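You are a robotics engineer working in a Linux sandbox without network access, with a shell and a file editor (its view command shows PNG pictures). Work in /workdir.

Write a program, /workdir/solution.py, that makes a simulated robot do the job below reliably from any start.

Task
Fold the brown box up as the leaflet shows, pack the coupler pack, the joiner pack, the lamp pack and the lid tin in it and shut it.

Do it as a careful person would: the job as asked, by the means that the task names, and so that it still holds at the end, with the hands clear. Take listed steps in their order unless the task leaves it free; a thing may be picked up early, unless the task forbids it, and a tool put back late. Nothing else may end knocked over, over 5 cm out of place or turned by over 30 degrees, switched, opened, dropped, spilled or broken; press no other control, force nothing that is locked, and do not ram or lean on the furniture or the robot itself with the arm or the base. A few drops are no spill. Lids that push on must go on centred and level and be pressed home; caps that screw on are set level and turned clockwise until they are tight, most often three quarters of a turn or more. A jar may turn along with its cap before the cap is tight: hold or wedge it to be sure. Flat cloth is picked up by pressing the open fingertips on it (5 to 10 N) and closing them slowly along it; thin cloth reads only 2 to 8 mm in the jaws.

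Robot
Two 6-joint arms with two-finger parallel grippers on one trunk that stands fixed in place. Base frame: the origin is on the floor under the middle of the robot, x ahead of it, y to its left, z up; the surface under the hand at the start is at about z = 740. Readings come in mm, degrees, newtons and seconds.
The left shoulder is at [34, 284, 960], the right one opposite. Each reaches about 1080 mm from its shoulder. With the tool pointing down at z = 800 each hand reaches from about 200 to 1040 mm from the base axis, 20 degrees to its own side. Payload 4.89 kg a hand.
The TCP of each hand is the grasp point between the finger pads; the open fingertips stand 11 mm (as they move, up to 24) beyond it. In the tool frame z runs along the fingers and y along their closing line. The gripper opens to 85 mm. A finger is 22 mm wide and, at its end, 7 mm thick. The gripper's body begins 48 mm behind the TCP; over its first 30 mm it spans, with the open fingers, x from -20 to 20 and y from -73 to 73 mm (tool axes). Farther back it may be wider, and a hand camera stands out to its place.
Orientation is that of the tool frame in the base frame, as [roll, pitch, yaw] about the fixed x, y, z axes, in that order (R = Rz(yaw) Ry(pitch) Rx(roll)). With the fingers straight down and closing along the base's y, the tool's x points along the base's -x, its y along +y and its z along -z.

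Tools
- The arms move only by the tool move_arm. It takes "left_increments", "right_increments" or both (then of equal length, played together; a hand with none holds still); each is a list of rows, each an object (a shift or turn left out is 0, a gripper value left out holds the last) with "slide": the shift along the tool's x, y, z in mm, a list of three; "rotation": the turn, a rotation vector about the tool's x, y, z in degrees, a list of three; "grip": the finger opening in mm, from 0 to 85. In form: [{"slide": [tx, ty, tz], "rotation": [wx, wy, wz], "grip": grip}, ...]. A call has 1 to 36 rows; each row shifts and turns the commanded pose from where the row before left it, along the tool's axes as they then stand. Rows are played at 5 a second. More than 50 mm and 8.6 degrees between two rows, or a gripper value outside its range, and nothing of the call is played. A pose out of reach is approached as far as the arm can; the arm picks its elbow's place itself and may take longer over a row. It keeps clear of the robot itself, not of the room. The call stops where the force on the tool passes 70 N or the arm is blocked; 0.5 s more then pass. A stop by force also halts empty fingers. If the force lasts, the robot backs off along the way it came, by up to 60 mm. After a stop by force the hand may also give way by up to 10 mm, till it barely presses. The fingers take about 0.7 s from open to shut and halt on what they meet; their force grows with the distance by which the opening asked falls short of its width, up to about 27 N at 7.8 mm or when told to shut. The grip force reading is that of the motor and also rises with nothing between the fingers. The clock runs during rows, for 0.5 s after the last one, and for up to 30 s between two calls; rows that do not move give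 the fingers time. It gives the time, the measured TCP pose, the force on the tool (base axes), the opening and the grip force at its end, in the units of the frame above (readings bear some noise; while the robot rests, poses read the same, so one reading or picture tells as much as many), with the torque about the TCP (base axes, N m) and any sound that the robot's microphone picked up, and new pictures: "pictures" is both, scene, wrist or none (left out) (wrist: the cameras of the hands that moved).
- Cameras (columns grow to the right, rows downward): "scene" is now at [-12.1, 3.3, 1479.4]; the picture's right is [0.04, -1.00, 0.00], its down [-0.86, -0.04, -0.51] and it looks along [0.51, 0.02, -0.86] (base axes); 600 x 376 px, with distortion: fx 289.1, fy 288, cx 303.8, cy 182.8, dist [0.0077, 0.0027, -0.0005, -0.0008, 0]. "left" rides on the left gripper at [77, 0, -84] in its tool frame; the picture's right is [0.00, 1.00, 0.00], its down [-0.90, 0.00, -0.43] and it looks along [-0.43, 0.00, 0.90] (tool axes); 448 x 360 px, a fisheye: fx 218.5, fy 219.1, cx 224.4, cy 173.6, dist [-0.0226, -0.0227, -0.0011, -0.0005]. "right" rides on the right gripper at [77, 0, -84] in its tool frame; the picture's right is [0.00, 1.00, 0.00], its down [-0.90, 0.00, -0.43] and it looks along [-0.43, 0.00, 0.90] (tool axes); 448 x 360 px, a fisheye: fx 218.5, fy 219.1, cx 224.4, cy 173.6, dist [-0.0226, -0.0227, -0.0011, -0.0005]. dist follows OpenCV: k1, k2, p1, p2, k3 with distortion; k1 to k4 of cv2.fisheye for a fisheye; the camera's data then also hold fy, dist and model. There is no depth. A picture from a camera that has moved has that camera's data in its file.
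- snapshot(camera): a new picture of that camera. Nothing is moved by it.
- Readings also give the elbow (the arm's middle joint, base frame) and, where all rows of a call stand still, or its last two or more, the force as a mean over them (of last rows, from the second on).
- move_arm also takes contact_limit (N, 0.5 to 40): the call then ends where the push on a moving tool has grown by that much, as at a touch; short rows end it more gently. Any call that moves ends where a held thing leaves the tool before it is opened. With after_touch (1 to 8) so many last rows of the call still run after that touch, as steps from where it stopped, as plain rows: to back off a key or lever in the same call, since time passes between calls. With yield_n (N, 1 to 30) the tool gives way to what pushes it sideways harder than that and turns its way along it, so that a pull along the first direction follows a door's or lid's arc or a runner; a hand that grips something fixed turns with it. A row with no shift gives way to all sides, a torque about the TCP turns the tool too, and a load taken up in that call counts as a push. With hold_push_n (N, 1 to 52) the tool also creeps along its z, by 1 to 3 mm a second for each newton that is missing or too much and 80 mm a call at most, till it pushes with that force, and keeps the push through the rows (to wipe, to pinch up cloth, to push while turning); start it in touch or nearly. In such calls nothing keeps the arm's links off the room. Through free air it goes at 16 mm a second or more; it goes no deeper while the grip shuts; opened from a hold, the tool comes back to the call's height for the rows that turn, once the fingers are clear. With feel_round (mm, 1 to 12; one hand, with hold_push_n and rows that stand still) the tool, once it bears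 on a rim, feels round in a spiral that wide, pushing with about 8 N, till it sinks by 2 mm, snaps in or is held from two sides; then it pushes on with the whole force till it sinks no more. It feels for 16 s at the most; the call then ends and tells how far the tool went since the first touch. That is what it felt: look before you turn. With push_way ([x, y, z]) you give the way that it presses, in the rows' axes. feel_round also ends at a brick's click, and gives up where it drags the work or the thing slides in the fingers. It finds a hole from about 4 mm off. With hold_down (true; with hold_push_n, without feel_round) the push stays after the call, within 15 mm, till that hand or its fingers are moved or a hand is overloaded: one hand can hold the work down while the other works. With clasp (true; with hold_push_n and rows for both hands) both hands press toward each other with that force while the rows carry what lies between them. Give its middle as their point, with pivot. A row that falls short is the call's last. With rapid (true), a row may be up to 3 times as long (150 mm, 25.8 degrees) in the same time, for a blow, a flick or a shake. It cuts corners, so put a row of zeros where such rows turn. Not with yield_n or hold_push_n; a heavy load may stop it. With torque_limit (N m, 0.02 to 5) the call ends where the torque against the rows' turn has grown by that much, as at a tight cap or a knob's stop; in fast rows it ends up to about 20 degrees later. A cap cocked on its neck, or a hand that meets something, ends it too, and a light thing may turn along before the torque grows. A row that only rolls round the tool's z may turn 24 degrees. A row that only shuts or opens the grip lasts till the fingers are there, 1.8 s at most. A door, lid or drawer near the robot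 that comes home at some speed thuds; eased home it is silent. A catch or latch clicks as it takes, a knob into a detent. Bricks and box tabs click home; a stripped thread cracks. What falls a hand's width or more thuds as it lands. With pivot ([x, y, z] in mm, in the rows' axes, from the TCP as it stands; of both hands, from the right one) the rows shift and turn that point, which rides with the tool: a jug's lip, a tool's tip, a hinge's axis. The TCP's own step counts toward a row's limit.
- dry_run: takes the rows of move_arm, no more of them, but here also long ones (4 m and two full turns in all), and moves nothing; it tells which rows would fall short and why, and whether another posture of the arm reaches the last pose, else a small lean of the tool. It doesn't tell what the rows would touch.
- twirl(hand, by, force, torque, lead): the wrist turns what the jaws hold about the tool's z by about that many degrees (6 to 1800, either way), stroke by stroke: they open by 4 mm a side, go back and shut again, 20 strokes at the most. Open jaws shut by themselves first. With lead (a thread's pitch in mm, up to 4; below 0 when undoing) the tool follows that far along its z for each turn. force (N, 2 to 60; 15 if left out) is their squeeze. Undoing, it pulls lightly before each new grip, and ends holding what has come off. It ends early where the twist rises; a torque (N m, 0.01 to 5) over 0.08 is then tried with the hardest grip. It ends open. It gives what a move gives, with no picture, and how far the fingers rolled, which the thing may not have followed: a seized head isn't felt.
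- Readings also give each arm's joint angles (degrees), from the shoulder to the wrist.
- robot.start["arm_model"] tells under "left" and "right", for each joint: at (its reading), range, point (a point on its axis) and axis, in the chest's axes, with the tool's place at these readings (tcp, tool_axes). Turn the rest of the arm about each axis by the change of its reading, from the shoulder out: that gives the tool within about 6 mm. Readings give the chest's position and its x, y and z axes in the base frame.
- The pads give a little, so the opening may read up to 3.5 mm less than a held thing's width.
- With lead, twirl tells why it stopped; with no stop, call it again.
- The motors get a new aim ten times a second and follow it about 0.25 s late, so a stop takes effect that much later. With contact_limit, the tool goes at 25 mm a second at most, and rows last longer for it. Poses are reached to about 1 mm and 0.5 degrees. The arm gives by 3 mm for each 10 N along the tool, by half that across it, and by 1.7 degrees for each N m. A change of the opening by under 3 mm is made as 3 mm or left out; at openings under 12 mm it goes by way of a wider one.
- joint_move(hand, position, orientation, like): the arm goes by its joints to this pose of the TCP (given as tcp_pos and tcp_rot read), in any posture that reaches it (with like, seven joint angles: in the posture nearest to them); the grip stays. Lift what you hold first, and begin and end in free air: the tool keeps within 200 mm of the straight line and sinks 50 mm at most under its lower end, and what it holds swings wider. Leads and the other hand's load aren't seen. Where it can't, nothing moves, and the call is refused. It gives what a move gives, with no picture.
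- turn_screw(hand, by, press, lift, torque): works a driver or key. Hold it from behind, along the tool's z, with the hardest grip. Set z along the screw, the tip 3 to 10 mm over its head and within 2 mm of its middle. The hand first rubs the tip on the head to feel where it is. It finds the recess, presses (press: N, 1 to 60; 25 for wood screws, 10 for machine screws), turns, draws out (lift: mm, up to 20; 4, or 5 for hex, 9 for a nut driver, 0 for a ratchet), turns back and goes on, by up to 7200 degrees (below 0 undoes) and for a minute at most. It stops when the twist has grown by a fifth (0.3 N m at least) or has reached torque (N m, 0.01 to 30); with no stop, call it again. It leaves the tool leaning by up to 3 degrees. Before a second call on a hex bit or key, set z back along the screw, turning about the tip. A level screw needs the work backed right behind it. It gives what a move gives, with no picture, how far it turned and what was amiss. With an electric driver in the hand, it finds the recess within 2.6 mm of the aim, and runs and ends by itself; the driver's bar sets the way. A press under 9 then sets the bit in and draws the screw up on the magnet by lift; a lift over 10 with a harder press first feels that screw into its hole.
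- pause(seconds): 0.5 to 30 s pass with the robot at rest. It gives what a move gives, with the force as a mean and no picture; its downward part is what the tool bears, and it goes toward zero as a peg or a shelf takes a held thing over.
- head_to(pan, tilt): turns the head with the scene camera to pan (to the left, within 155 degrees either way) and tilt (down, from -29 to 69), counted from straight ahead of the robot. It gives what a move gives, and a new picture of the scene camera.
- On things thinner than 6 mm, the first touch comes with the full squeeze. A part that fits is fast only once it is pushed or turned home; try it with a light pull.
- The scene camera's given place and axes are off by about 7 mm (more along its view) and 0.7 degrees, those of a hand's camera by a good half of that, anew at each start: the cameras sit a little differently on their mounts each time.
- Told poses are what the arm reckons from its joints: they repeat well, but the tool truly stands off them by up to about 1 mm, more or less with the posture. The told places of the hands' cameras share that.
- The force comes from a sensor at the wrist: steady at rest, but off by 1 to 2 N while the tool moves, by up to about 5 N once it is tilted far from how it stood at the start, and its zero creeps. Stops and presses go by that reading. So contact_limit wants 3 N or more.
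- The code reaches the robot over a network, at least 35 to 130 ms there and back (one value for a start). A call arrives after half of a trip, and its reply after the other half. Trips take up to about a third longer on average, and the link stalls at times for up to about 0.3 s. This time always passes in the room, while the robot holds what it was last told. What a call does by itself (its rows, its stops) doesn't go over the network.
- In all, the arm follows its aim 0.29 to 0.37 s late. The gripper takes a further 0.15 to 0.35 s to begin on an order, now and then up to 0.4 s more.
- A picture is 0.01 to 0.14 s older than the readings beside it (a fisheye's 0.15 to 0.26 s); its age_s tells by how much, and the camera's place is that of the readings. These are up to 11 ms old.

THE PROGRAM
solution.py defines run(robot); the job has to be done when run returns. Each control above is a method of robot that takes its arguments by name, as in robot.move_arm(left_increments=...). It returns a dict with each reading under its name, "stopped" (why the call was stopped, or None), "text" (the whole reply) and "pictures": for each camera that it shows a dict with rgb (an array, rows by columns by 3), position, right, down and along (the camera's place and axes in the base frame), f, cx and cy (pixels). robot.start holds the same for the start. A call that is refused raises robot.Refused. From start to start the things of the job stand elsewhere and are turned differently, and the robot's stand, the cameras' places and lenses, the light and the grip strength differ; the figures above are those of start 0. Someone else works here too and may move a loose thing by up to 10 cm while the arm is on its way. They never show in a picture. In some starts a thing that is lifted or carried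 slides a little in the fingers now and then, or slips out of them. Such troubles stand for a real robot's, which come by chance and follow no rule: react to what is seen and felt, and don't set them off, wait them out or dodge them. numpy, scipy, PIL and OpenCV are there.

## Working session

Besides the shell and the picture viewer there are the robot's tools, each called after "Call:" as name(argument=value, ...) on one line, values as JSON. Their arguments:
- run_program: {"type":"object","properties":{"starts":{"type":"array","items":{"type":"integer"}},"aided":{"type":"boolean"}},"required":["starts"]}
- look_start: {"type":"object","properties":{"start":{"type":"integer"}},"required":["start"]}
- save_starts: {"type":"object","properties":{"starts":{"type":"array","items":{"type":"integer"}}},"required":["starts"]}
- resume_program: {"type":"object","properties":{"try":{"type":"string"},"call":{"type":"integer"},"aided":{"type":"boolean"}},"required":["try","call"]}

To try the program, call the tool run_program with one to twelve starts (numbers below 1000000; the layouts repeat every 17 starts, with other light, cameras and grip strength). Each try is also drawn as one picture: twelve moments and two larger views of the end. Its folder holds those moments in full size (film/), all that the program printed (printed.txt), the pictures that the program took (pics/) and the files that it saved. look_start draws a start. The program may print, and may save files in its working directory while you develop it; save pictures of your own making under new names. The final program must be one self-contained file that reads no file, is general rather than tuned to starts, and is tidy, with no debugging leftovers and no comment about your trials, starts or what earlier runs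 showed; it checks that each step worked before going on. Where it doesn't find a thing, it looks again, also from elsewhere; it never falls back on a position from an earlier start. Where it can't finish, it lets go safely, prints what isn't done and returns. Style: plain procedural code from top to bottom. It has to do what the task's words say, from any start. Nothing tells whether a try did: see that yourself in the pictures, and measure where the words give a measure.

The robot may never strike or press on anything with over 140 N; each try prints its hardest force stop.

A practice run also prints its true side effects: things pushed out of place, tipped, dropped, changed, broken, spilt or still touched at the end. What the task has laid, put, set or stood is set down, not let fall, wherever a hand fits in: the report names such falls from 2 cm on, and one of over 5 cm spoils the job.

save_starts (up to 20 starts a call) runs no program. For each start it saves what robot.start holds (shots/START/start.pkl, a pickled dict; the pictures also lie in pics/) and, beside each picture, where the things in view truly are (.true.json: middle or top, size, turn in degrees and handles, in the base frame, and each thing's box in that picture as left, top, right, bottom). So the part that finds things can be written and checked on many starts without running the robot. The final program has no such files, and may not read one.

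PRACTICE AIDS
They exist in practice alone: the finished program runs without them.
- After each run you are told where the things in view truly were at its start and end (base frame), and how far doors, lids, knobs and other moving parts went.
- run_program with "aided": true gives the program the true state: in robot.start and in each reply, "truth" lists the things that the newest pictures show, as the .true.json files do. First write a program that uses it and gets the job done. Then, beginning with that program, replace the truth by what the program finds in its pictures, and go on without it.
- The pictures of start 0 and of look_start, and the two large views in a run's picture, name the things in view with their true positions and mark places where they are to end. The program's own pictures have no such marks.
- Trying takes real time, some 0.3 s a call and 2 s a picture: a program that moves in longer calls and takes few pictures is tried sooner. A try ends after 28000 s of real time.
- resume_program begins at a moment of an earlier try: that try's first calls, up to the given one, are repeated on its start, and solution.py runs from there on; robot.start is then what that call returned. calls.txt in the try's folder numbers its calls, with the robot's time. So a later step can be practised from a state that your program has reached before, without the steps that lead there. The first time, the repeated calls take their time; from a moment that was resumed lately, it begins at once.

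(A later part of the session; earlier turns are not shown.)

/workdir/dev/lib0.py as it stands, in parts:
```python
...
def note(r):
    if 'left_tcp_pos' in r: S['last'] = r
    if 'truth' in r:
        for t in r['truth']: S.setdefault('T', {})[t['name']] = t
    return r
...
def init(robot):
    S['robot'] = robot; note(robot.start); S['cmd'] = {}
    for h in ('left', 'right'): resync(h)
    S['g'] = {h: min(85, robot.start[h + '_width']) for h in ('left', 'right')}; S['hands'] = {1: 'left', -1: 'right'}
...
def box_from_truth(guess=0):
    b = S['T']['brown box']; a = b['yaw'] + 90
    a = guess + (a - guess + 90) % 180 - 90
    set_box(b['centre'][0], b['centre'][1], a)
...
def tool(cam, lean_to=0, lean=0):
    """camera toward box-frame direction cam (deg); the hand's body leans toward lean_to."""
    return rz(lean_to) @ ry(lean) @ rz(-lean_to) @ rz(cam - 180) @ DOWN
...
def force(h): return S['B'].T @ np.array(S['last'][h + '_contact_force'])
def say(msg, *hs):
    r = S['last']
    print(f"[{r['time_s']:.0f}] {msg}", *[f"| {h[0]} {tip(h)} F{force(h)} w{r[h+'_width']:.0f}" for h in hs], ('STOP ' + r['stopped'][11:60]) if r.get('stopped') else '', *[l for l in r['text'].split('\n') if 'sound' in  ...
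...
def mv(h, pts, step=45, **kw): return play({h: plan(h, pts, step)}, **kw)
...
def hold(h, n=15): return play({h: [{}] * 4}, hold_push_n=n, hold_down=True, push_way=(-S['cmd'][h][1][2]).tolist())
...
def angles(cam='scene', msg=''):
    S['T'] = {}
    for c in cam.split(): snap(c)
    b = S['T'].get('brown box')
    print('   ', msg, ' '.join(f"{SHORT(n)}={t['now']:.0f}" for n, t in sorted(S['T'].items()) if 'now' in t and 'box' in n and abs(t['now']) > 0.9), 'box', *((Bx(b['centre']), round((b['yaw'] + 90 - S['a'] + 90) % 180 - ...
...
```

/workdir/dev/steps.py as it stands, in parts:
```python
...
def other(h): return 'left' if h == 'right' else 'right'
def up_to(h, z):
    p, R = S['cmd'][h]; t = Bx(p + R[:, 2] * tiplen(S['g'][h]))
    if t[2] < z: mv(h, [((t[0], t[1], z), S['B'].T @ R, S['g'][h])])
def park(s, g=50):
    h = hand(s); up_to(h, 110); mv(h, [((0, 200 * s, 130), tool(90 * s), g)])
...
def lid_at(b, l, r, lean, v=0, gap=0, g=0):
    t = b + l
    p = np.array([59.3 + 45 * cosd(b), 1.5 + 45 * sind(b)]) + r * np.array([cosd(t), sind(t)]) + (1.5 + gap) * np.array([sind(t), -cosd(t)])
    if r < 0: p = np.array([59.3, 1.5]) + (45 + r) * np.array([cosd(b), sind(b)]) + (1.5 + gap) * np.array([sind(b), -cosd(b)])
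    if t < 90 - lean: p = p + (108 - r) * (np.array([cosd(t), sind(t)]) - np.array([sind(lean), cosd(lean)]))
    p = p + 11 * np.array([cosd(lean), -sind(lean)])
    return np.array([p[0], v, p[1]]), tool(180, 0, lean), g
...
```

```bash
cd /workdir; cat dev/lib0.py; echo ------; cat dev/steps.py; echo ------; cat dev/e.py; cat dev/mk.sh dev/last.sh
```

```text
import numpy as np, cv2, pickle, re
from scipy.spatial.transform import Rotation as Rot
np.set_printoptions(precision=1, suppress=True, linewidth=200)
S = {}
DOWN = np.diag([-1.0, 1.0, -1.0])
def rx(a): return Rot.from_euler('x', a, degrees=True).as_matrix()
def ry(a): return Rot.from_euler('y', a, degrees=True).as_matrix()
def rz(a): return Rot.from_euler('z', a, degrees=True).as_matrix()
def sind(a): return np.sin(np.radians(a))
def cosd(a): return np.cos(np.radians(a))
def note(r):
    if 'left_tcp_pos' in r: S['last'] = r
    if 'truth' in r:
        for t in r['truth']: S.setdefault('T', {})[t['name']] = t
    return r
def pose(h):
    r = S['last']
    return np.array(r[h + '_tcp_pos'], float), Rot.from_euler('xyz', r[h + '_tcp_rot'], degrees=True).as_matrix()
def resync(h):
    p, R = pose(h); f = np.array(S['last'][h + '_contact_force'])
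    if np.linalg.norm(f) > 2.5: p = p - R @ (np.array([.15, .15, .3]) * (R.T @ f))
    S['cmd'][h] = (p, R)
def init(robot):
    S['robot'] = robot; note(robot.start); S['cmd'] = {}
    for h in ('left', 'right'): resync(h)
    S['g'] = {h: min(85, robot.start[h + '_width']) for h in ('left', 'right')}; S['hands'] = {1: 'left', -1: 'right'}
def rows_to(p0, R0, p1, R1, n, grip=None):
    rv = Rot.from_matrix(R0.T @ R1).as_rotvec()
    out = []
    for i in range(n):
        Ri = R0 @ Rot.from_rotvec(rv * i / n).as_matrix()
        row = {'slide': (Ri.T @ (p1 - p0) / n).tolist(), 'rotation': np.degrees(rv / n).tolist()}
        if grip is not None: row['grip'] = float(grip)
        out.append(row)
    return out
def snap(cam):
    r = S['robot'].snapshot(camera=cam); note(r)
    return r['pictures'][cam]
def set_box(x, y, a):
    S['o'] = np.array([x, y, 740.0]); S['B'] = rz(a); S['a'] = a
def box_from_truth(guess=0):
    b = S['T']['brown box']; a = b['yaw'] + 90
    a = guess + (a - guess + 90) % 180 - 90
    set_box(b['centre'][0], b['centre'][1], a)
def W(p): return S['o'] + S['B'] @ np.array(p, float)
def Bx(p): return S['B'].T @ (np.array(p, float) - S['o'])
def tool(cam, lean_to=0, lean=0):
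    """camera toward box-frame direction cam (deg); the hand's body leans toward lean_to."""
    return rz(lean_to) @ ry(lean) @ rz(-lean_to) @ rz(cam - 180) @ DOWN
def tiplen(w): return float(np.interp(w, [0, 20, 40, 60, 75, 85], [23.9, 23.9, 22.3, 18.8, 14.6, 11]))
def tip(h):
    p, R = pose(h); return Bx(p + R[:, 2] * tiplen(S['last'][h + '_width']))
def force(h): return S['B'].T @ np.array(S['last'][h + '_contact_force'])
def say(msg, *hs):
    r = S['last']
    print(f"[{r['time_s']:.0f}] {msg}", *[f"| {h[0]} {tip(h)} F{force(h)} w{r[h+'_width']:.0f}" for h in hs], ('STOP ' + r['stopped'][11:60]) if r.get('stopped') else '', *[l for l in r['text'].split('\n') if 'sound' in l or 'heard' in l or 'click' in l])
def plan(h, pts, step=45, turn=8):
    p0, R0 = S['cmd'][h]; rows = []
    for t, R, g in pts:
        R1 = S['B'] @ R; p1 = W(t) - R1[:, 2] * tiplen(g)
        n = int(max(1, np.ceil(np.linalg.norm(p1 - p0) / step), np.ceil(np.degrees(Rot.from_matrix(R0.T @ R1).magnitude()) / turn)))
        new = rows_to(p0, R0, p1, R1, n, g)
        for i, row in enumerate(new): row['grip'] = float(S['g'][h] + (g - S['g'][h]) * (i + 1) / n)
        rows += new; p0, R0 = p1, R1; S['g'][h] = g
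    return rows
def after(h, rows):
    p, R = S['cmd'][h]
    for row in rows:
        p = p + R @ np.array(row.get('slide', [0, 0, 0]), float); R = R @ Rot.from_rotvec(np.radians(row.get('rotation', [0, 0, 0]))).as_matrix()
    return p, R
def play(rows, **kw):
    n = max(len(v) for v in rows.values())
    rows = {h: v + [{}] * (n - len(v)) for h, v in rows.items()}
    for i in range(0, n, 36):
        r = note(S['robot'].move_arm(**{h + '_increments': v[i:i + 36] for h, v in rows.items()}, **kw))
        for h, v in rows.items():
            if r['stopped']:
                m = re.search(r'row (\d+)', r['stopped']); k = int(m.group(1)) if m else 36
                p, R = after(h, v[i:i + k]); R2 = R
                d = R @ np.array(v[min(n, i + k) - 1].get('slide', [0, 0, 0]), float)
                if np.linalg.norm(d) > 1e-3 and 'changed by' in r['stopped'] and np.degrees(Rot.from_matrix(R.T @ pose(h)[1]).magnitude()) < 1:
                    d /= np.linalg.norm(d); S['cmd'][h] = (p + d * (d @ (pose(h)[0] - p)), R)
                else: resync(h)
            elif 'hold_push_n' in kw:
                R = after(h, v[i:i + 36])[1]; resync(h); S['cmd'][h] = (S['cmd'][h][0], R)
            else:
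                p, R = after(h, v[i:i + 36]); pm, Rm = pose(h); err = pm - p
                if np.linalg.norm(r[h + '_contact_force']) < 1.8 and tip(h)[2] > 6:
                    p = p + err * (1 if np.linalg.norm(err) > 1.6 else 0.3)
                    e = Rot.from_matrix(R.T @ Rm).as_rotvec(); R = R @ Rot.from_rotvec(e * (1 if np.degrees(np.linalg.norm(e)) > 0.7 else 0.3)).as_matrix()
                S['cmd'][h] = (p, R)
        if r['stopped']: break
    return r
def mv(h, pts, step=45, **kw): return play({h: plan(h, pts, step)}, **kw)
def mv2(lp, rp, step=45, **kw): return play({'left': plan('left', lp, step), 'right': plan('right', rp, step)}, **kw)
def hold(h, n=15): return play({h: [{}] * 4}, hold_push_n=n, hold_down=True, push_way=(-S['cmd'][h][1][2]).tolist())
SHORT = lambda n: ''.join(w[0] for w in n[10:].split()).upper() if n[10:] not in ('lid', 'lid flap') else n[10:].split()[-1]
def angles(cam='scene', msg=''):
    S['T'] = {}
    for c in cam.split(): snap(c)
    b = S['T'].get('brown box')
    print('   ', msg, ' '.join(f"{SHORT(n)}={t['now']:.0f}" for n, t in sorted(S['T'].items()) if 'now' in t and 'box' in n and abs(t['now']) > 0.9), 'box', *((Bx(b['centre']), round((b['yaw'] + 90 - S['a'] + 90) % 180 - 90, 1), b['tilt']) if b else ()))
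import builtins
def print(*a, **k):
    with open('log.txt', 'a') as f: builtins.print(*a, file=f)
def unit(a): return np.array([cosd(a), sind(a), 0.0])
UP = np.array([0, 0, 1.0])
def catch(h, edge, out, R, g, want=11, off=11):
    """fingertips on the table, pressed against the card's edge; returns the tip's commanded place and its measured one"""
    n = unit(out); p = np.array([edge[0], edge[1], 0.0]) + n * (off + 6)
    mv(h, [(p + UP * 12, R, g), (p + UP * 4, R, g)]); f0 = force(h)
    p = p - UP * 0.5
    for j in range(5):
        mv(h, [(p, R, g)]); f = (force(h) - f0)[2]
        if f > 1.5: break
        p = p - UP * 0.8
    p = p - n * 7
    for i in range(8):
        mv(h, [(p, R, g)]); f = (force(h) - f0) @ n
        if f > want - 1.5: break
        p = p - n * min(3, (want - f) / 3)
    say(f'catch {j} {i}', h)
    return p, tip(h)
------
def hand(s): return S['hands'][s]
def other(h): return 'left' if h == 'right' else 'right'
def up_to(h, z):
    p, R = S['cmd'][h]; t = Bx(p + R[:, 2] * tiplen(S['g'][h]))
    if t[2] < z: mv(h, [((t[0], t[1], z), S['B'].T @ R, S['g'][h])])
def park(s, g=50):
    h = hand(s); up_to(h, 110); mv(h, [((0, 200 * s, 130), tool(90 * s), g)])
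def press(h, spot, R, g, n=25):
    up_to(h, 110)
    mv(h, [((spot[0], spot[1], 110), R, g), ((spot[0], spot[1], 9), R, g)]); hold(h, n); say('hold', h)
def lift_edge(h, hinge, out, L, R, g, end=80, want=11):
    n = unit(out); hinge = np.array([hinge[0], hinge[1], 0.])
    p, t = catch(h, hinge + n * L, out, R, g, want)
    mv(h, [(p - n * L * (1 - cosd(a)) + UP * L * sind(a), R, g) for a in np.linspace(0, end, int(end / 6) + 1)[1:]]); say('lifted', h)
    q = p - n * L * (1 - cosd(end)) + UP * L * sind(end)
    mv(h, [(q + n * 8 + UP * 8, R, g), (p + n * 10 + UP * (L + 5), R, g)], step=15)
    return t - n * (11 + L)
def overfold(h, hinge, out, L, R, g, a0, a1, dwell, o=12, hz=0):
    n = unit(out); hinge = np.array([hinge[0], hinge[1], hz + 0.]); pts = []
    def at(a):
        if a <= 90: return hinge + n * (L * cosd(a) + 1.5 * sind(a) + 11) + UP * (L * sind(a) - o)
        return hinge + n * ((L - o) * cosd(a) + 1.5 * sind(a) + 11) + UP * (1.5 + (L - o) * sind(a) - 1.5 * cosd(a))
    z0 = max(2, L * sind(a0) - o)
    start = hinge + n * (L + 17)
    arc = [at(a) for a in np.linspace(a0, a1, int((a1 - a0) / 8) + 2)]
    mv(h, [(start + UP * (L + 5), R, g), (start + UP * z0, R, g)] + [(p, R, g) for p in arc]); say('overfolded', h)
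    if dwell: note(S['robot'].pause(seconds=dwell))
    back = [at(a) for a in np.linspace(a1, a1 * 0.4, 8)[1:]]
    mv(h, [(p, R, g) for p in back] + [(back[-1] + n * 8 + UP * 40, R, g)])
def fold_side(s):
    h = hand(s); R = tool(90 * s)
    park(s, 60); press(other(h), (0, -45 * s), tool(-90 * s, -90 * s, 15), 50)
    hinge = lift_edge(h, (0, 91.5 * s), 90 * s, 45, R, 60); print('hinge', hinge)
    overfold(h, hinge, 90 * s, 45, R, 60, 38, 138, 15); angles()
def fold_ear(s, e, end=160, debug=False):
    """e: +1 back, -1 front"""
    h = hand(s); z = 12; r = 35
    def at(a, gap=0):
        d = np.array([cosd(a), -sind(a)]); n = np.array([sind(a), cosd(a)])
        c = np.array([55.7, 93.5]) + d * r + n * (1.5 + 11 * abs(n[1]) + 10 * abs(n[0]) + gap)
        return np.array([e * c[0], s * c[1], z]), tool(90 * s, np.degrees(np.arctan2(s * n[1], e * n[0])), 9 * cosd(a) + 9), 0
    up_to(h, 70)
    p0, R, g = at(0, 14)
    mv(h, [(p0 + UP * 58, R, 0), (p0, R, 0)])
    if debug:
        for a in range(0, end + 1, 20):
            mv(h, [at(a - 10), at(a)]); say(f'{a}', h); angles(h)
            if np.linalg.norm(force(h)) > 10: return
    else:
        mv(h, [at(a) for a in range(0, end + 1, 10)]); say('ear', h); angles()
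    note(S['robot'].pause(seconds=3))
    p, R, g = at(end - 30)
    mv(h, [at(end - 15), (p, R, 0), (p + UP * 30, R, 0), (p + UP * 58, R, 0)]); angles()
def chain(al, ph, r):
    d = lambda a: np.array([-cosd(a), sind(a)])
    g = al + ph
    return np.array([-59.3, 1.5]) + 45 * d(al) + 6.7 * d(al + ph / 2) + r * d(g) + 1.5 * np.array([-sind(g), -cosd(g)])
def raise_front(h, du=0, debug=False):
    tau = 15; o = 14; R = tool(180, 180, tau); g = 36
    def at(al, ph):
        c = chain(al, ph, 41) - o * np.array([-sind(tau), cosd(tau)]) if al + ph < 90 - tau else chain(al, ph, 41 - o)
        c = c - 11 * np.array([cosd(tau), sind(tau)])
        return np.array([c[0] + du, 0, max(c[1], 4)]), R, g
    p = at(0, 30)[0]
    mv(h, [((-178 + du, 0, 50), R, g), ((-178 + du, 0, p[2]), R, g), at(0, 30)])
    path = [(4, 35), (10, 40), (18, 44), (26, 48), (34, 52), (42, 55), (50, 58), (58, 61), (66, 64), (74, 66), (82, 68), (90, 70)]
    if debug:
        for k in range(0, 12, 2):
            mv(h, [at(*x) for x in path[k:k + 2]]); say(f'{path[k+1]}', h); angles(h)
    else:
        mv(h, [at(*x) for x in path]); say('front up', h); angles()
    note(S['robot'].pause(seconds=5))
    p = at(50, 35)[0]
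    mv(h, [at(80, 55), at(65, 45), (p, R, g), (p + [-25, 0, 10], R, g)]); angles()
def nudge(s):
    h = hand(s); R = tool(90 * s); up_to(h, 70)
    mv(h, [((0, 125 * s, 70), R, 30), ((0, 125 * s, 33), R, 30), ((0, 111 * s, 33), R, 30)])
    mv(h, [((0, 102.5 * s, 33), R, 30)], step=5); say('nudge', h); angles(h)
    mv(h, [((0, 120 * s, 35), R, 30), ((0, 125 * s, 70), R, 30)]); angles(h)
def roll_over(h, s=1, v=0, debug=False):
    def at(u, z, tau, w):
        return np.array([u + w / 2 * cosd(tau), v, z + w / 2 * sind(tau)]), tool(90 * s, 180, tau), w
    def arc(a, r=35): return (-59.3 - r * cosd(a) - 1.5 * sind(a), 1.5 + r * sind(a) - 1.5 * cosd(a), 45, 62)
    up_to(h, 60)
    mv(h, [at(-145, 50, 45, 62), at(-125, 15, 45, 62)])
    mv(h, [at(*arc(a)) for a in range(20, 90, 7)], step=15); say('scooped', h); angles(h)
    path = [(-62, 35, 45, 40), (-62, 35, 33, 38), (-62, 35, 19, 33), (-61.5, 34, 3, 26), (-61.3, 27, 0, 21), (-61, 22, 0, 16), (-61, 19, 0, 12), (-61, 17, 0, 8), (-60, 16, 0, 3), (-59, 13, 0, 0)]
    for x in path:
        mv(h, [at(*x)], step=4); say(f'{x}', h); angles(h)
        if np.linalg.norm(force(h)) > 25: return
    note(S['robot'].pause(seconds=2))
    mv(h, [at(-67, 15, 0, 22)]); say('open', h); angles(h)
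    mv(h, [at(-67, 70, 0, 22)]); angles(h + ' scene')
def fold_wing(s, a1=168):
    h = hand(s); R = tool(90 * s); up_to(h, 110)
    mv(h, [((172, 150 * s, 110), R, 14)])
    hinge = lift_edge(h, (172, 87 * s), 90 * s, 36, R, 14); print('hinge', hinge)
    overfold(h, hinge, 90 * s, 36, R, 14, 38, a1, 3, o=9); angles(h)
def fold_flap(h, a1=170, v=0):
    R = tool(180); up_to(h, 110)
    mv(h, [((265, v, 110), R, 36)])
    hinge = lift_edge(h, (212.4, v), 0, 36.2, R, 36, want=14); print('hinge', hinge)
    overfold(h, hinge, 0, 36.2, R, 36, 38, a1, 10, o=9); angles(h)
def lid_at(b, l, r, lean, v=0, gap=0, g=0):
    t = b + l
    p = np.array([59.3 + 45 * cosd(b), 1.5 + 45 * sind(b)]) + r * np.array([cosd(t), sind(t)]) + (1.5 + gap) * np.array([sind(t), -cosd(t)])
    if r < 0: p = np.array([59.3, 1.5]) + (45 + r) * np.array([cosd(b), sind(b)]) + (1.5 + gap) * np.array([sind(b), -cosd(b)])
    if t < 90 - lean: p = p + (108 - r) * (np.array([cosd(t), sind(t)]) - np.array([sind(lean), cosd(lean)]))
    p = p + 11 * np.array([cosd(lean), -sind(lean)])
    return np.array([p[0], v, p[1]]), tool(180, 0, lean), g
def back_up(h, v=0, debug=False):
    R = tool(180); up_to(h, 110)
    mv(h, [((240, v, 110), R, 36)])
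    hinge = lift_edge(h, (59.3, v), 0, 154.6, R, 36, end=62, want=7); print('hinge', hinge); angles(h)
    p, R, g = lid_at(15, 0, 92, 25, v, 0, 36)
    mv(h, [((240, v, 130), R, g), (p + [15, 0, 0], R, g)])
    mv(h, [lid_at(b, 0, 92, 25, v, 0, 36) for b in range(15, 91, 5)]); say('back up', h); angles(h)
    note(S['robot'].pause(seconds=3))
    mv(h, [lid_at(b, 0, 92, 25, v, 0, 36) for b in range(85, 39, -5)]); angles(h + ' scene')
def shut(h, v=0, r=80):
    mv(h, [lid_at(40, 0, 92, 25, v, 0, 0)])
    for b, l, rr, lean in [(60, 0, 92, 25), (75, 0, 88, 25), (90, 0, r, 25), (90, 15, r, 20), (90, 30, r, 20), (90, 45, r, 20), (88, 56, r, 18), (86, 64, r, 14), (85, 72, r, 10), (85, 80, r, 7), (86, 86, r, 4), (89, 88, r, 0), (90, 90, r, 0), (90, 92, r, 0), (90, 94, r, 0)]:
        mv(h, [lid_at(b, l, rr, lean, v)], step=5); say(f'{b} {l}', h, other(h)); angles(h + ' ' + other(h))
        if force(h)[2] > 15: break
------
def run(robot):
    init(robot); box_from_truth(0)
    park(1); park(-1)
    press('left', (115, 10), tool(180, 180, 25), 20, 32); fold_flap('right', 178, v=-10); park(-1); park(1)
    press('left', (150, 35), tool(90, 90, 15), 20, 30)
    fold_wing(-1); park(-1); park(1)
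    press('right', (150, -35), tool(-90, -90, 15), 20, 30); fold_wing(1); park(1); park(-1); angles(); box_from_truth()
    R = tool(180, 180, 25)
    mv('left', [((-63, 15, 110), R, 0), ((-63, 15, 52), R, 0)]); hold('left', 20); say('corner', 'left')
    back_up('right', -15, True); box_from_truth()
    shut('right', -15)
    up_to('right', 140); angles('right scene')
    note(robot.pause(seconds=10)); park(-1); park(1); angles('right scene')
#!/bin/bash
cd /workdir; cat dev/lib0.py dev/steps.py dev/e.py > solution.py; python3 -m py_compile solution.py
#!/bin/bash
d=$(ls -d /workdir/runs/* | tail -${1:-1}); for x in $d; do echo $x; cat $(find $x -name log.txt); tail -5 $x/printed.txt; done; date
```

```bash
cd /workdir; ls runs | tail -5; cat runs/030_start0/calls.txt | tail -80; cat dev/cam.py dev/mont.py dev/crop.py
```

```text
026_start0
027_start0
028_start0
029_start0
030_start0
210 327.5 s move_arm
211 329.8 s move_arm
212 331.3 s move_arm
213 333.0 s move_arm
214 334.6 s move_arm
215 335.5 s move_arm
216 336.4 s move_arm
217 337.2 s move_arm
218 338.1 s move_arm
219 341.4 s move_arm
220 342.9 s move_arm
221 347.6 s move_arm
222 351.1 s pause
223 353.4 s move_arm
224 353.5 s snapshot
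225 355.5 s move_arm
226 357.1 s move_arm
227 358.2 s move_arm
228 359.9 s move_arm
229 360.0 s snapshot
230 363.5 s move_arm
231 365.0 s move_arm
232 368.7 s move_arm
233 370.2 s move_arm
234 371.1 s move_arm
235 371.9 s move_arm
236 372.8 s move_arm
237 375.5 s move_arm
238 377.6 s move_arm
239 377.6 s snapshot
240 379.7 s move_arm
241 383.6 s move_arm
242 383.7 s snapshot
243 387.2 s pause
244 389.9 s move_arm
245 390.0 s snapshot
246 390.0 s snapshot
247 391.6 s move_arm
248 394.4 s move_arm
249 394.5 s snapshot
250 394.5 s snapshot
251 396.9 s move_arm
252 396.9 s snapshot
253 396.9 s snapshot
254 399.1 s move_arm
255 399.1 s snapshot
256 399.1 s snapshot
257 400.9 s move_arm
258 400.9 s snapshot
259 400.9 s snapshot
260 402.6 s move_arm
261 402.7 s snapshot
262 402.8 s snapshot
263 404.4 s move_arm
264 404.5 s snapshot
265 404.6 s snapshot
266 405.9 s move_arm
267 405.9 s snapshot
268 406.0 s snapshot
269 407.1 s move_arm
270 407.1 s snapshot
271 407.1 s snapshot
272 408.2 s move_arm
273 408.3 s snapshot
274 408.3 s snapshot
275 409.6 s move_arm
276 409.7 s snapshot
277 409.8 s snapshot
278 410.9 s move_arm
279 410.9 s snapshot
280 411.0 s snapshot
281 412.1 s move_arm
282 412.1 s snapshot
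283 412.1 s snapshot
284 422.7 s pause
285 425.8 s move_arm
286 426.9 s move_arm
287 429.9 s move_arm
288 430.0 s snapshot
289 430.1 s snapshot
import numpy as np, cv2, json
def load(path):
    c=json.load(open(path.replace('.png','.json')))
    c={k:(np.array(v) if isinstance(v,list) else v) for k,v in c.items()}
    c['rgb']=cv2.imread(path)[:,:,::-1].copy()
    return c
def project(c,P):
    d=np.asarray(P,float)-c['position']
    x,y,z=d@c['right'],d@c['down'],d@c['along']
    k=c['dist']
    if c['model']=='fisheye':
        r=np.hypot(x,y)+1e-9; t=np.arctan2(r,z); t2=t*t
        s=t*(1+t2*(k[0]+t2*(k[1]+t2*(k[2]+t2*k[3]))))/r
        s=np.where(t<1.25,s,1e3)
        a,b=x*s,y*s
    else:
        z=np.maximum(z,1e-3); x,y=x/z,y/z; r2=x*x+y*y
        s=1+r2*(k[0]+r2*(k[1]+r2*k[4]))
        a=x*s+2*k[2]*x*y+k[3]*(r2+2*x*x); b=y*s+k[2]*(r2+2*y*y)+2*k[3]*x*y
    return np.stack([c['cx']+c['f']*a,c['cy']+c['fy']*b],-1)
def rect(c,o,ex,ey,xs,ys):
    X,Y=np.meshgrid(xs,ys)
    P=o+X[...,None]*ex+Y[...,None]*ey
    m=project(c,P).astype(np.float32)
    return cv2.remap(c['rgb'],m[...,0],m[...,1],cv2.INTER_CUBIC)
import sys
from PIL import Image, ImageDraw
out=sys.argv[1]; cols=int(sys.argv[2]); sc=float(sys.argv[3]); fs=sys.argv[4:]
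ims=[Image.open(f).convert('RGB') for f in fs]
ims=[i.resize((int(i.width*sc),int(i.height*sc)),Image.LANCZOS) for i in ims]
w=max(i.width for i in ims); h=max(i.height for i in ims)
W=Image.new('RGB',(w*cols,h*((len(ims)+cols-1)//cols)))
for k,i in enumerate(ims):
    ImageDraw.Draw(i).text((4,4),fs[k].split('/')[-1],fill=(255,255,0))
    W.paste(i,(w*(k%cols),h*(k//cols)))
W.save(out)
import sys
from PIL import Image, ImageDraw
out=sys.argv[1]; cols=int(sys.argv[2]); sc=float(sys.argv[3]); box=tuple(int(x) for x in sys.argv[4].split(',')); fs=sys.argv[5:]
ims=[Image.open(f).convert('RGB') for f in fs]
ims=[(i.crop(box) if i.width==600 else i) for i in ims]
w=int((box[2]-box[0])*sc); h=int((box[3]-box[1])*sc)
W=Image.new('RGB',(w*cols,h*((len(ims)+cols-1)//cols)))
for k,i in enumerate(ims):
    s=min(w/i.width,h/i.height); i=i.resize((int(i.width*s),int(i.height*s)),Image.LANCZOS)
    ImageDraw.Draw(i).text((4,4),fs[k].split('/')[-1],fill=(255,255,0))
    W.paste(i,(w*(k%cols),h*(k//cols)))
W.save(out)
```

```bash
cd /workdir; dev/last.sh; ls runs/030_start0 runs/030_start0/pics | head -80; cat shots/0/pics/000_scene.true.json | head -150
```

```text
/workdir/runs/030_start0
[248] hold | l [116.    9.5   6.9] F[-3.6  3.2 29.7] w22 
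[260] catch 1 3 | r [260.4 -10.7   0.6] F[15.   1.4  1.4] w36 
[264] lifted | r [226.9 -10.6  38.1] F[ 3.9 -1.   7.6] w36 
hinge [213.2 -10.7   0.6]
[270] overfolded | r [198.9 -10.9  10.8] F[ 6.7  1.2 14.7] w36 
     LBE=91 LS=89 flap=98 RBE=85 RS=89 box [-1.   0.1  2. ] 0.0 0
[297] hold | l [150.3  35.    5.1] F[-5.   2.6 29.1] w21 
[306] catch 2 2 | r [ 172.1 -135.5    0.4] F[ -0.8 -11.4   4.8] w14 
[309] lifted | r [ 171.9 -102.6   34.4] F[-0.5 -3.2  2.1] w14 
hinge [172.1 -88.5   0.4]
[316] overfolded | r [172.3 -73.   10.2] F[ 0.5 -1.1  3.3] w14 
     IW=100 LBE=91 LS=89 flap=98 RBE=85 RLW=94 RS=89 box [0. 0. 2.] 0.0 0
[331] hold | r [150.9 -34.9   5.2] F[-4.5 -0.1 27.2] w22 
[338] catch 1 1 | l [172.2 134.1   0.3] F[0.9 9.7 6.4] w14 
[341] lifted | l [171.5 102.7  34.4] F[1.4 2.5 1.5] w14 
hinge [172.2  87.1   0.3]
[348] overfolded | l [172.3  71.8  10.3] F[1.1 0.5 3.1] w14 
     IW=100 LBE=91 LLW=94 LS=89 flap=98 RBE=85 RLW=94 RS=89 box [0. 0. 2.] 0.0 0
     FW=90 IW=100 LBE=91 LLW=94 LS=89 RBE=85 RLW=94 RS=89 WT=78 box [0. 0. 2.] 0.0 0
[365] corner | l [-61.5  15.1  46. ] F[-0.9  4.6 18.9] w0 
[373] catch 0 1 | r [224.6 -14.9   0.5] F[6.1 0.3 1.5] w37 
[376] lifted | r [140.8 -14.6 136.2] F[ 1.4 -0.1  1.1] w36 
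hinge [ 59.  -14.9   0.5]
     FW=90 IW=100 LBE=91 LFE=91 LS=89 flap=97 RBE=86 RFE=91 RS=89 WT=78 box [-0.1 -1.   1. ] 0.0 0
[384] back up | r [ 70.4 -14.9 133.3] F[ 1.7  0.2 -0.1] w36 
     BW=79 FW=91 IW=100 LLW=94 LS=89 lid=14 flap=97 RLW=94 RS=89 WT=78 box [-0.1 -1.   3. ] 0.0 1
     FW=90 IW=100 LFE=90 LLW=94 LS=89 lid=6 flap=97 RFE=90 RLW=94 WT=78 box [-0.1 -1.   1. ] 0.0 0
[394] 60 0 | r [139.9 -15.1 114.2] F[0.9 0.9 0.5] w0 | l [-61.6  15.2  45.7] F[-0.5  1.  18.4] w0 
     BW=55 FW=90 IW=100 LLW=94 LS=89 lid=7 flap=97 RLW=94 RS=89 WT=78 box [0. 0. 2.] 0.0 0
[397] 75 0 | r [105.1 -15.2 125.1] F[ 1.5  0.2 -0.1] w0 | l [-61.4  15.   45.8] F[-1.   2.7 21.2] w0 
     BW=69 FW=90 IW=100 LLW=94 LS=89 lid=9 flap=97 RLW=94 RS=89 WT=78 box [0. 0. 2.] 0.0 1
[399] 90 0 | r [ 70.7 -15.2 122.2] F[ 1.7 -0.   1.3] w0 | l [-61.3  15.   45.3] F[-0.4  2.4 21.2] w0 
     BW=83 FW=90 IW=100 LLW=94 LS=89 lid=11 flap=97 RBE=89 RLW=94 RS=89 WT=78 box [0. 0. 2.] 0.0 0
[401] 90 15 | r [ 49.7 -15.5 120.9] F[2.2 0.2 0.2] w0 | l [-61.8  15.1  45.3] F[-1.1  2.5 21.5] w0 
     BW=91 FW=91 IW=100 LLW=94 LS=89 lid=14 flap=97 RBE=90 RLW=94 RS=89 WT=78 box [0. 0. 2.] 0.0 1
[403] 90 30 | r [ 30.4 -15.1 113. ] F[ 2.3 -0.2  1.8] w0 | l [-61.7  15.   45.3] F[-1.3  2.3 20.5] w0 
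     BW=91 FW=91 IW=100 LLW=94 LS=89 lid=29 flap=97 RBE=90 RLW=94 RS=89 WT=78 box [ 1.  -0.1  2. ] 0.0 1
[404] 90 45 | r [ 14.1 -15.5 100.9] F[ 2.5 -0.1  1.5] w0 | l [-61.8  15.   45.3] F[-1.4  2.2 20.8] w0 
     BW=91 FW=91 IW=101 LLW=94 LS=89 lid=44 flap=97 RBE=90 RLW=94 RS=89 WT=78 box [ 1.  -0.1  2. ] 0.0 1
[406] 88 56 | r [  7.2 -15.   91.3] F[ 1.9 -0.3  2.1] w0 | l [-61.2  14.9  45.3] F[-0.2  2.5 21.2] w0 
     BW=91 FW=90 IW=101 LLW=94 LS=89 lid=53 flap=97 RBE=90 RLW=94 RS=89 WT=78 box [ 1.  -0.1  2. ] 0.0 0
[407] 86 64 | r [  4.5 -15.1  86.1] F[0.2 0.7 2.6] w0 | l [-61.3  14.9  45.3] F[-0.7  2.  20.9] w0 
     BW=91 FW=90 IW=101 LLW=94 LS=89 lid=58 flap=97 RBE=90 RLW=94 RS=89 WT=78 box [ 1.  -0.1  1. ] 0.0 0
[408] 85 72 | r [  0.8 -15.3  77.9] F[ 1.6 -0.1  2.1] w0 | l [-61.4  14.8  45.3] F[-0.9  1.9 21.4] w0 
     BW=91 FW=90 IW=101 LLW=94 LS=89 lid=65 flap=97 RBE=90 RLW=94 RS=89 WT=78 box [ 1.  -0.1  2. ] 0.0 0
[410] 85 80 | r [ -1.6 -15.3  72.3] F[ 4.1 -0.9 13. ] w0 | l [-61.8  14.8  45.3] F[-1.1  1.2 20.7] w0 
     BW=91 FW=90 IW=101 LLW=94 LS=89 lid=70 flap=97 RBE=90 RLW=94 RS=89 WT=78 box [ 1.  -0.1  1. ] 0.0 0
[411] 86 86 | r [ -1.6 -15.3  72.4] F[ 5.7 -4.3 34.5] w0 | l [-61.9  14.8  45.3] F[-0.7  1.7 20.5] w0 
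     BW=91 FW=90 IW=100 LLW=94 LS=89 lid=70 flap=97 RBE=90 RLW=94 RS=89 WT=81 box [ 1.  -0.1  1. ] 0.0 0
     FW=90 IW=100 LBE=91 LLW=94 LS=89 lid=35 flap=98 RLW=94 RS=89 WT=79 box [ 1.  -0.1  1. ] 0.0 0
     IW=100 LBE=91 LLW=94 LS=89 lid=35 flap=98 RBE=90 RLW=94 RS=89 WT=79 box [ 0.9 -1.1  1. ] 0.0 0
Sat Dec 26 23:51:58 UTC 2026
runs/030_start0:
calls.txt
film
film.png
log.txt
pics
printed.txt
solution.py

runs/030_start0/pics:
202_left.json
202_left.png
225_right.json
225_right.png
247_right.json
247_right.png
267_left.json
267_left.png
272_scene.json
272_scene.png
282_right.json
282_right.png
286_right.json
286_right.png
289_right.json
289_right.png
290_scene.json
290_scene.png
293_right.json
293_right.png
294_left.json
294_left.png
296_right.json
296_right.png
297_left.json
297_left.png
299_right.json
299_right.png
300_left.json
300_left.png
302_right.json
302_right.png
303_left.json
303_left.png
305_right.json
305_right.png
306_left.json
306_left.png
308_right.json
308_right.png
309_left.json
309_left.png
311_right.json
311_right.png
312_left.json
312_left.png
314_right.json
314_right.png
315_left.json
315_left.png
317_right.json
317_right.png
318_left.json
318_left.png
320_right.json
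320_right.png
321_left.json
321_left.png
324_right.json
324_right.png
325_left.json
325_left.png
327_right.json
327_right.png
328_scene.json
328_scene.png
333_right.json
333_right.png
334_scene.json
334_scene.png
{"time_s": 0.0, "things": [{"name": "brown box", "centre": [433.0, -70.0, 741.0], "size": [183.0, 118.0, 3.0], "yaw": -86.0, "tilt": 0, "foot_top_z": [740.0, 743.0], "box": [310, 162, 373, 197]}, {"name": "coupler pack", "centre": [382.0, 185.0, 749.0], "size": [62.0, 40.0, 19.0], "yaw": -80.0, "tilt": 0, "foot_top_z": [740.0, 759.0], "box": [243, 180, 265, 196]}, {"name": "brown box inside", "top": [435.0, -70.0, 743.0], "size": [156.0, 81.0], "yaw": -86.0}, {"name": "joiner pack", "centre": [504.0, 131.0, 749.0], "size": [60.0, 36.0, 18.0], "yaw": 135.0, "tilt": 0, "foot_top_z": [740.0, 758.0], "box": [265, 146, 287, 166]}, {"name": "lamp pack", "centre": [571.0, -254.0, 749.0], "size": [52.0, 38.0, 19.0], "yaw": -46.0, "tilt": 0, "foot_top_z": [740.0, 759.0], "box": [387, 135, 408, 154]}, {"name": "lid tin", "centre": [400.0, -284.0, 749.0], "size": [45.0, 45.0, 18.0], "yaw": 128.0, "tilt": 0, "foot_top_z": [740.0, 758.0], "box": [405, 183, 422, 199]}, {"name": "folded red t-shirt", "centre": [390.0, -487.0, 771.0], "size": [215.0, 244.0, 21.0], "yaw": 1.0, "tilt": 0, "foot_top_z": [761.0, 781.0], "box": [443, 162, 540, 229]}, {"name": "brown box left back ear", "centre": [506.0, 49.0, 741.0], "handles": [[526.0, 41.0, 741.0]], "moves": "turns", "axis": [0.07, -1.0, 0.0], "pivot": [481.0, 48.0, 741.0], "now": 0.0, "shut_open": [90.0, 0.0], "box": [296, 150, 309, 164]}, {"name": "folded red t-shirt", "centre": [397.0, -477.0, 750.0], "size": [215.0, 244.0, 21.0], "yaw": -1.0, "tilt": 0, "foot_top_z": [738.0, 762.0], "box": [438, 164, 530, 229]}, {"name": "brown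 box left lid wing", "centre": [587.0, 44.0, 741.0], "handles": [[596.0, 57.0, 741.0]], "moves": "turns", "axis": [1.0, 0.07, 0.0], "pivot": [585.0, 28.0, 741.0], "now": 0.0, "shut_open": [90.0, 0.0], "box": [300, 127, 310, 150]}, {"name": "brown box left side", "centre": [426.0, 44.0, 741.0], "moves": "turns", "axis": [1.0, 0.07, 0.0], "pivot": [427.0, 21.0, 741.0], "now": 0.0, "shut_open": [90.0, 0.0], "box": [295, 164, 310, 196]}, {"name": "brown box right back ear", "centre": [522.0, -178.0, 741.0], "handles": [[541.0, -173.0, 741.0]], "moves": "turns", "axis": [0.07, -1.0, 0.0], "pivot": [497.0, -181.0, 741.0], "now": 0.0, "shut_open": [90.0, 0.0], "box": [367, 150, 381, 163]}, {"name": "brown box right side", "centre": [441.0, -184.0, 741.0], "moves": "turns", "axis": [-1.0, -0.07, 0.0], "pivot": [439.0, -161.0, 741.0], "now": 0.0, "shut_open": [90.0, 0.0], "box": [368, 163, 388, 195]}, {"name": "brown box right lid wing", "centre": [601.0, -162.0, 741.0], "handles": [[612.0, -174.0, 741.0]], "moves": "turns", "axis": [-1.0, -0.07, 0.0], "pivot": [597.0, -146.0, 741.0], "now": 0.0, "shut_open": [90.0, 0.0], "box": [361, 127, 375, 150]}, {"name": "brown box left front ear", "centre": [341.0, 38.0, 741.0], "handles": [[320.0, 27.0, 741.0]], "moves": "turns", "axis": [-0.07, 1.0, 0.0], "pivot": [370.0, 41.0, 741.0], "now": -0.0, "shut_open": [90.0, 0.0], "box": [296, 195, 310, 214]}, {"name": "brown box right front ear", "centre": [357.0, -189.0, 741.0], "handles": [[334.0, -187.0, 741.0]], "moves": "turns", "axis": [-0.07, 1.0, 0.0], "pivot": [385.0, -188.0, 741.0], "now": -0.0, "shut_open": [90.0, 0.0], "box": [373, 195, 389, 214]}]}
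```

View /workdir/start0/pics/000_scene.png

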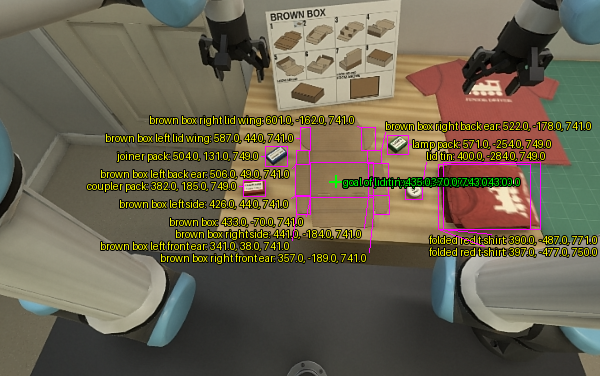

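```bash
cd /workdir; cat > dev/e.py <<'EOF'
def run(robot):
    init(robot); angles('scene'); box_from_truth(0)
    R = tool(180, 180, 25)
    up_to('right', 150)
    mv('left', [((-61.5, 15, 56), R, 0), ((-57, 15, 56), R, 0), ((-57, 15, 52), R, 0)]); hold('left', 15); say('corner', 'left')
    h = 'right'; v = -15; r = 80
    p, R, g = lid_at(30, 0, 92, 25, v, 0, 0)
    mv(h, [(p + [25, 0, 40], R, 0), (p + [15, 0, 0], R, 0)])
    mv(h, [lid_at(b, l, rr, lean, v) for b, l, rr, lean in [(40, 0, 92, 25), (60, 0, 92, 25), (75, 0, 88, 25), (90, 0, r, 25), (90, 15, r, 20), (90, 30, r, 20), (90, 45, r, 20)]], step=10)
    for b, l, rr, lean in [(90, 56, r, 18), (90, 64, r, 14), (90, 70, r, 10), (90, 74, r, 10), (90, 78, r, 10)]:
        mv(h, [lid_at(b, l, rr, lean, v)], step=5); say(f'{b} {l}', h, other(h)); angles(h + ' ' + other(h))
        if force(h)[2] > 15: return
    R = tool(180, 180, 25)
    mv('left', [((-62, 15, 54), R, 0), ((-90, 15, 60), R, 0)]); angles('left right')
    for b, l, rr, lean in [(90, 82, r, 7), (90, 86, r, 4), (90, 88, r, 0), (90, 90, r, 0), (90, 92, r, 0), (90, 94, r, 0)]:
        mv(h, [lid_at(b, l, rr, lean, v)], step=5); say(f'{b} {l}', h, other(h)); angles(h + ' ' + other(h))
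        if force(h)[2] > 15: break
    note(robot.pause(seconds=5))
    up_to('right', 60); angles('left right')
    up_to('right', 140); angles('left right scene')
    note(robot.pause(seconds=10)); park(-1); park(1); angles('right scene')
EOF
dev/mk.sh
```

```text
(no output)
```

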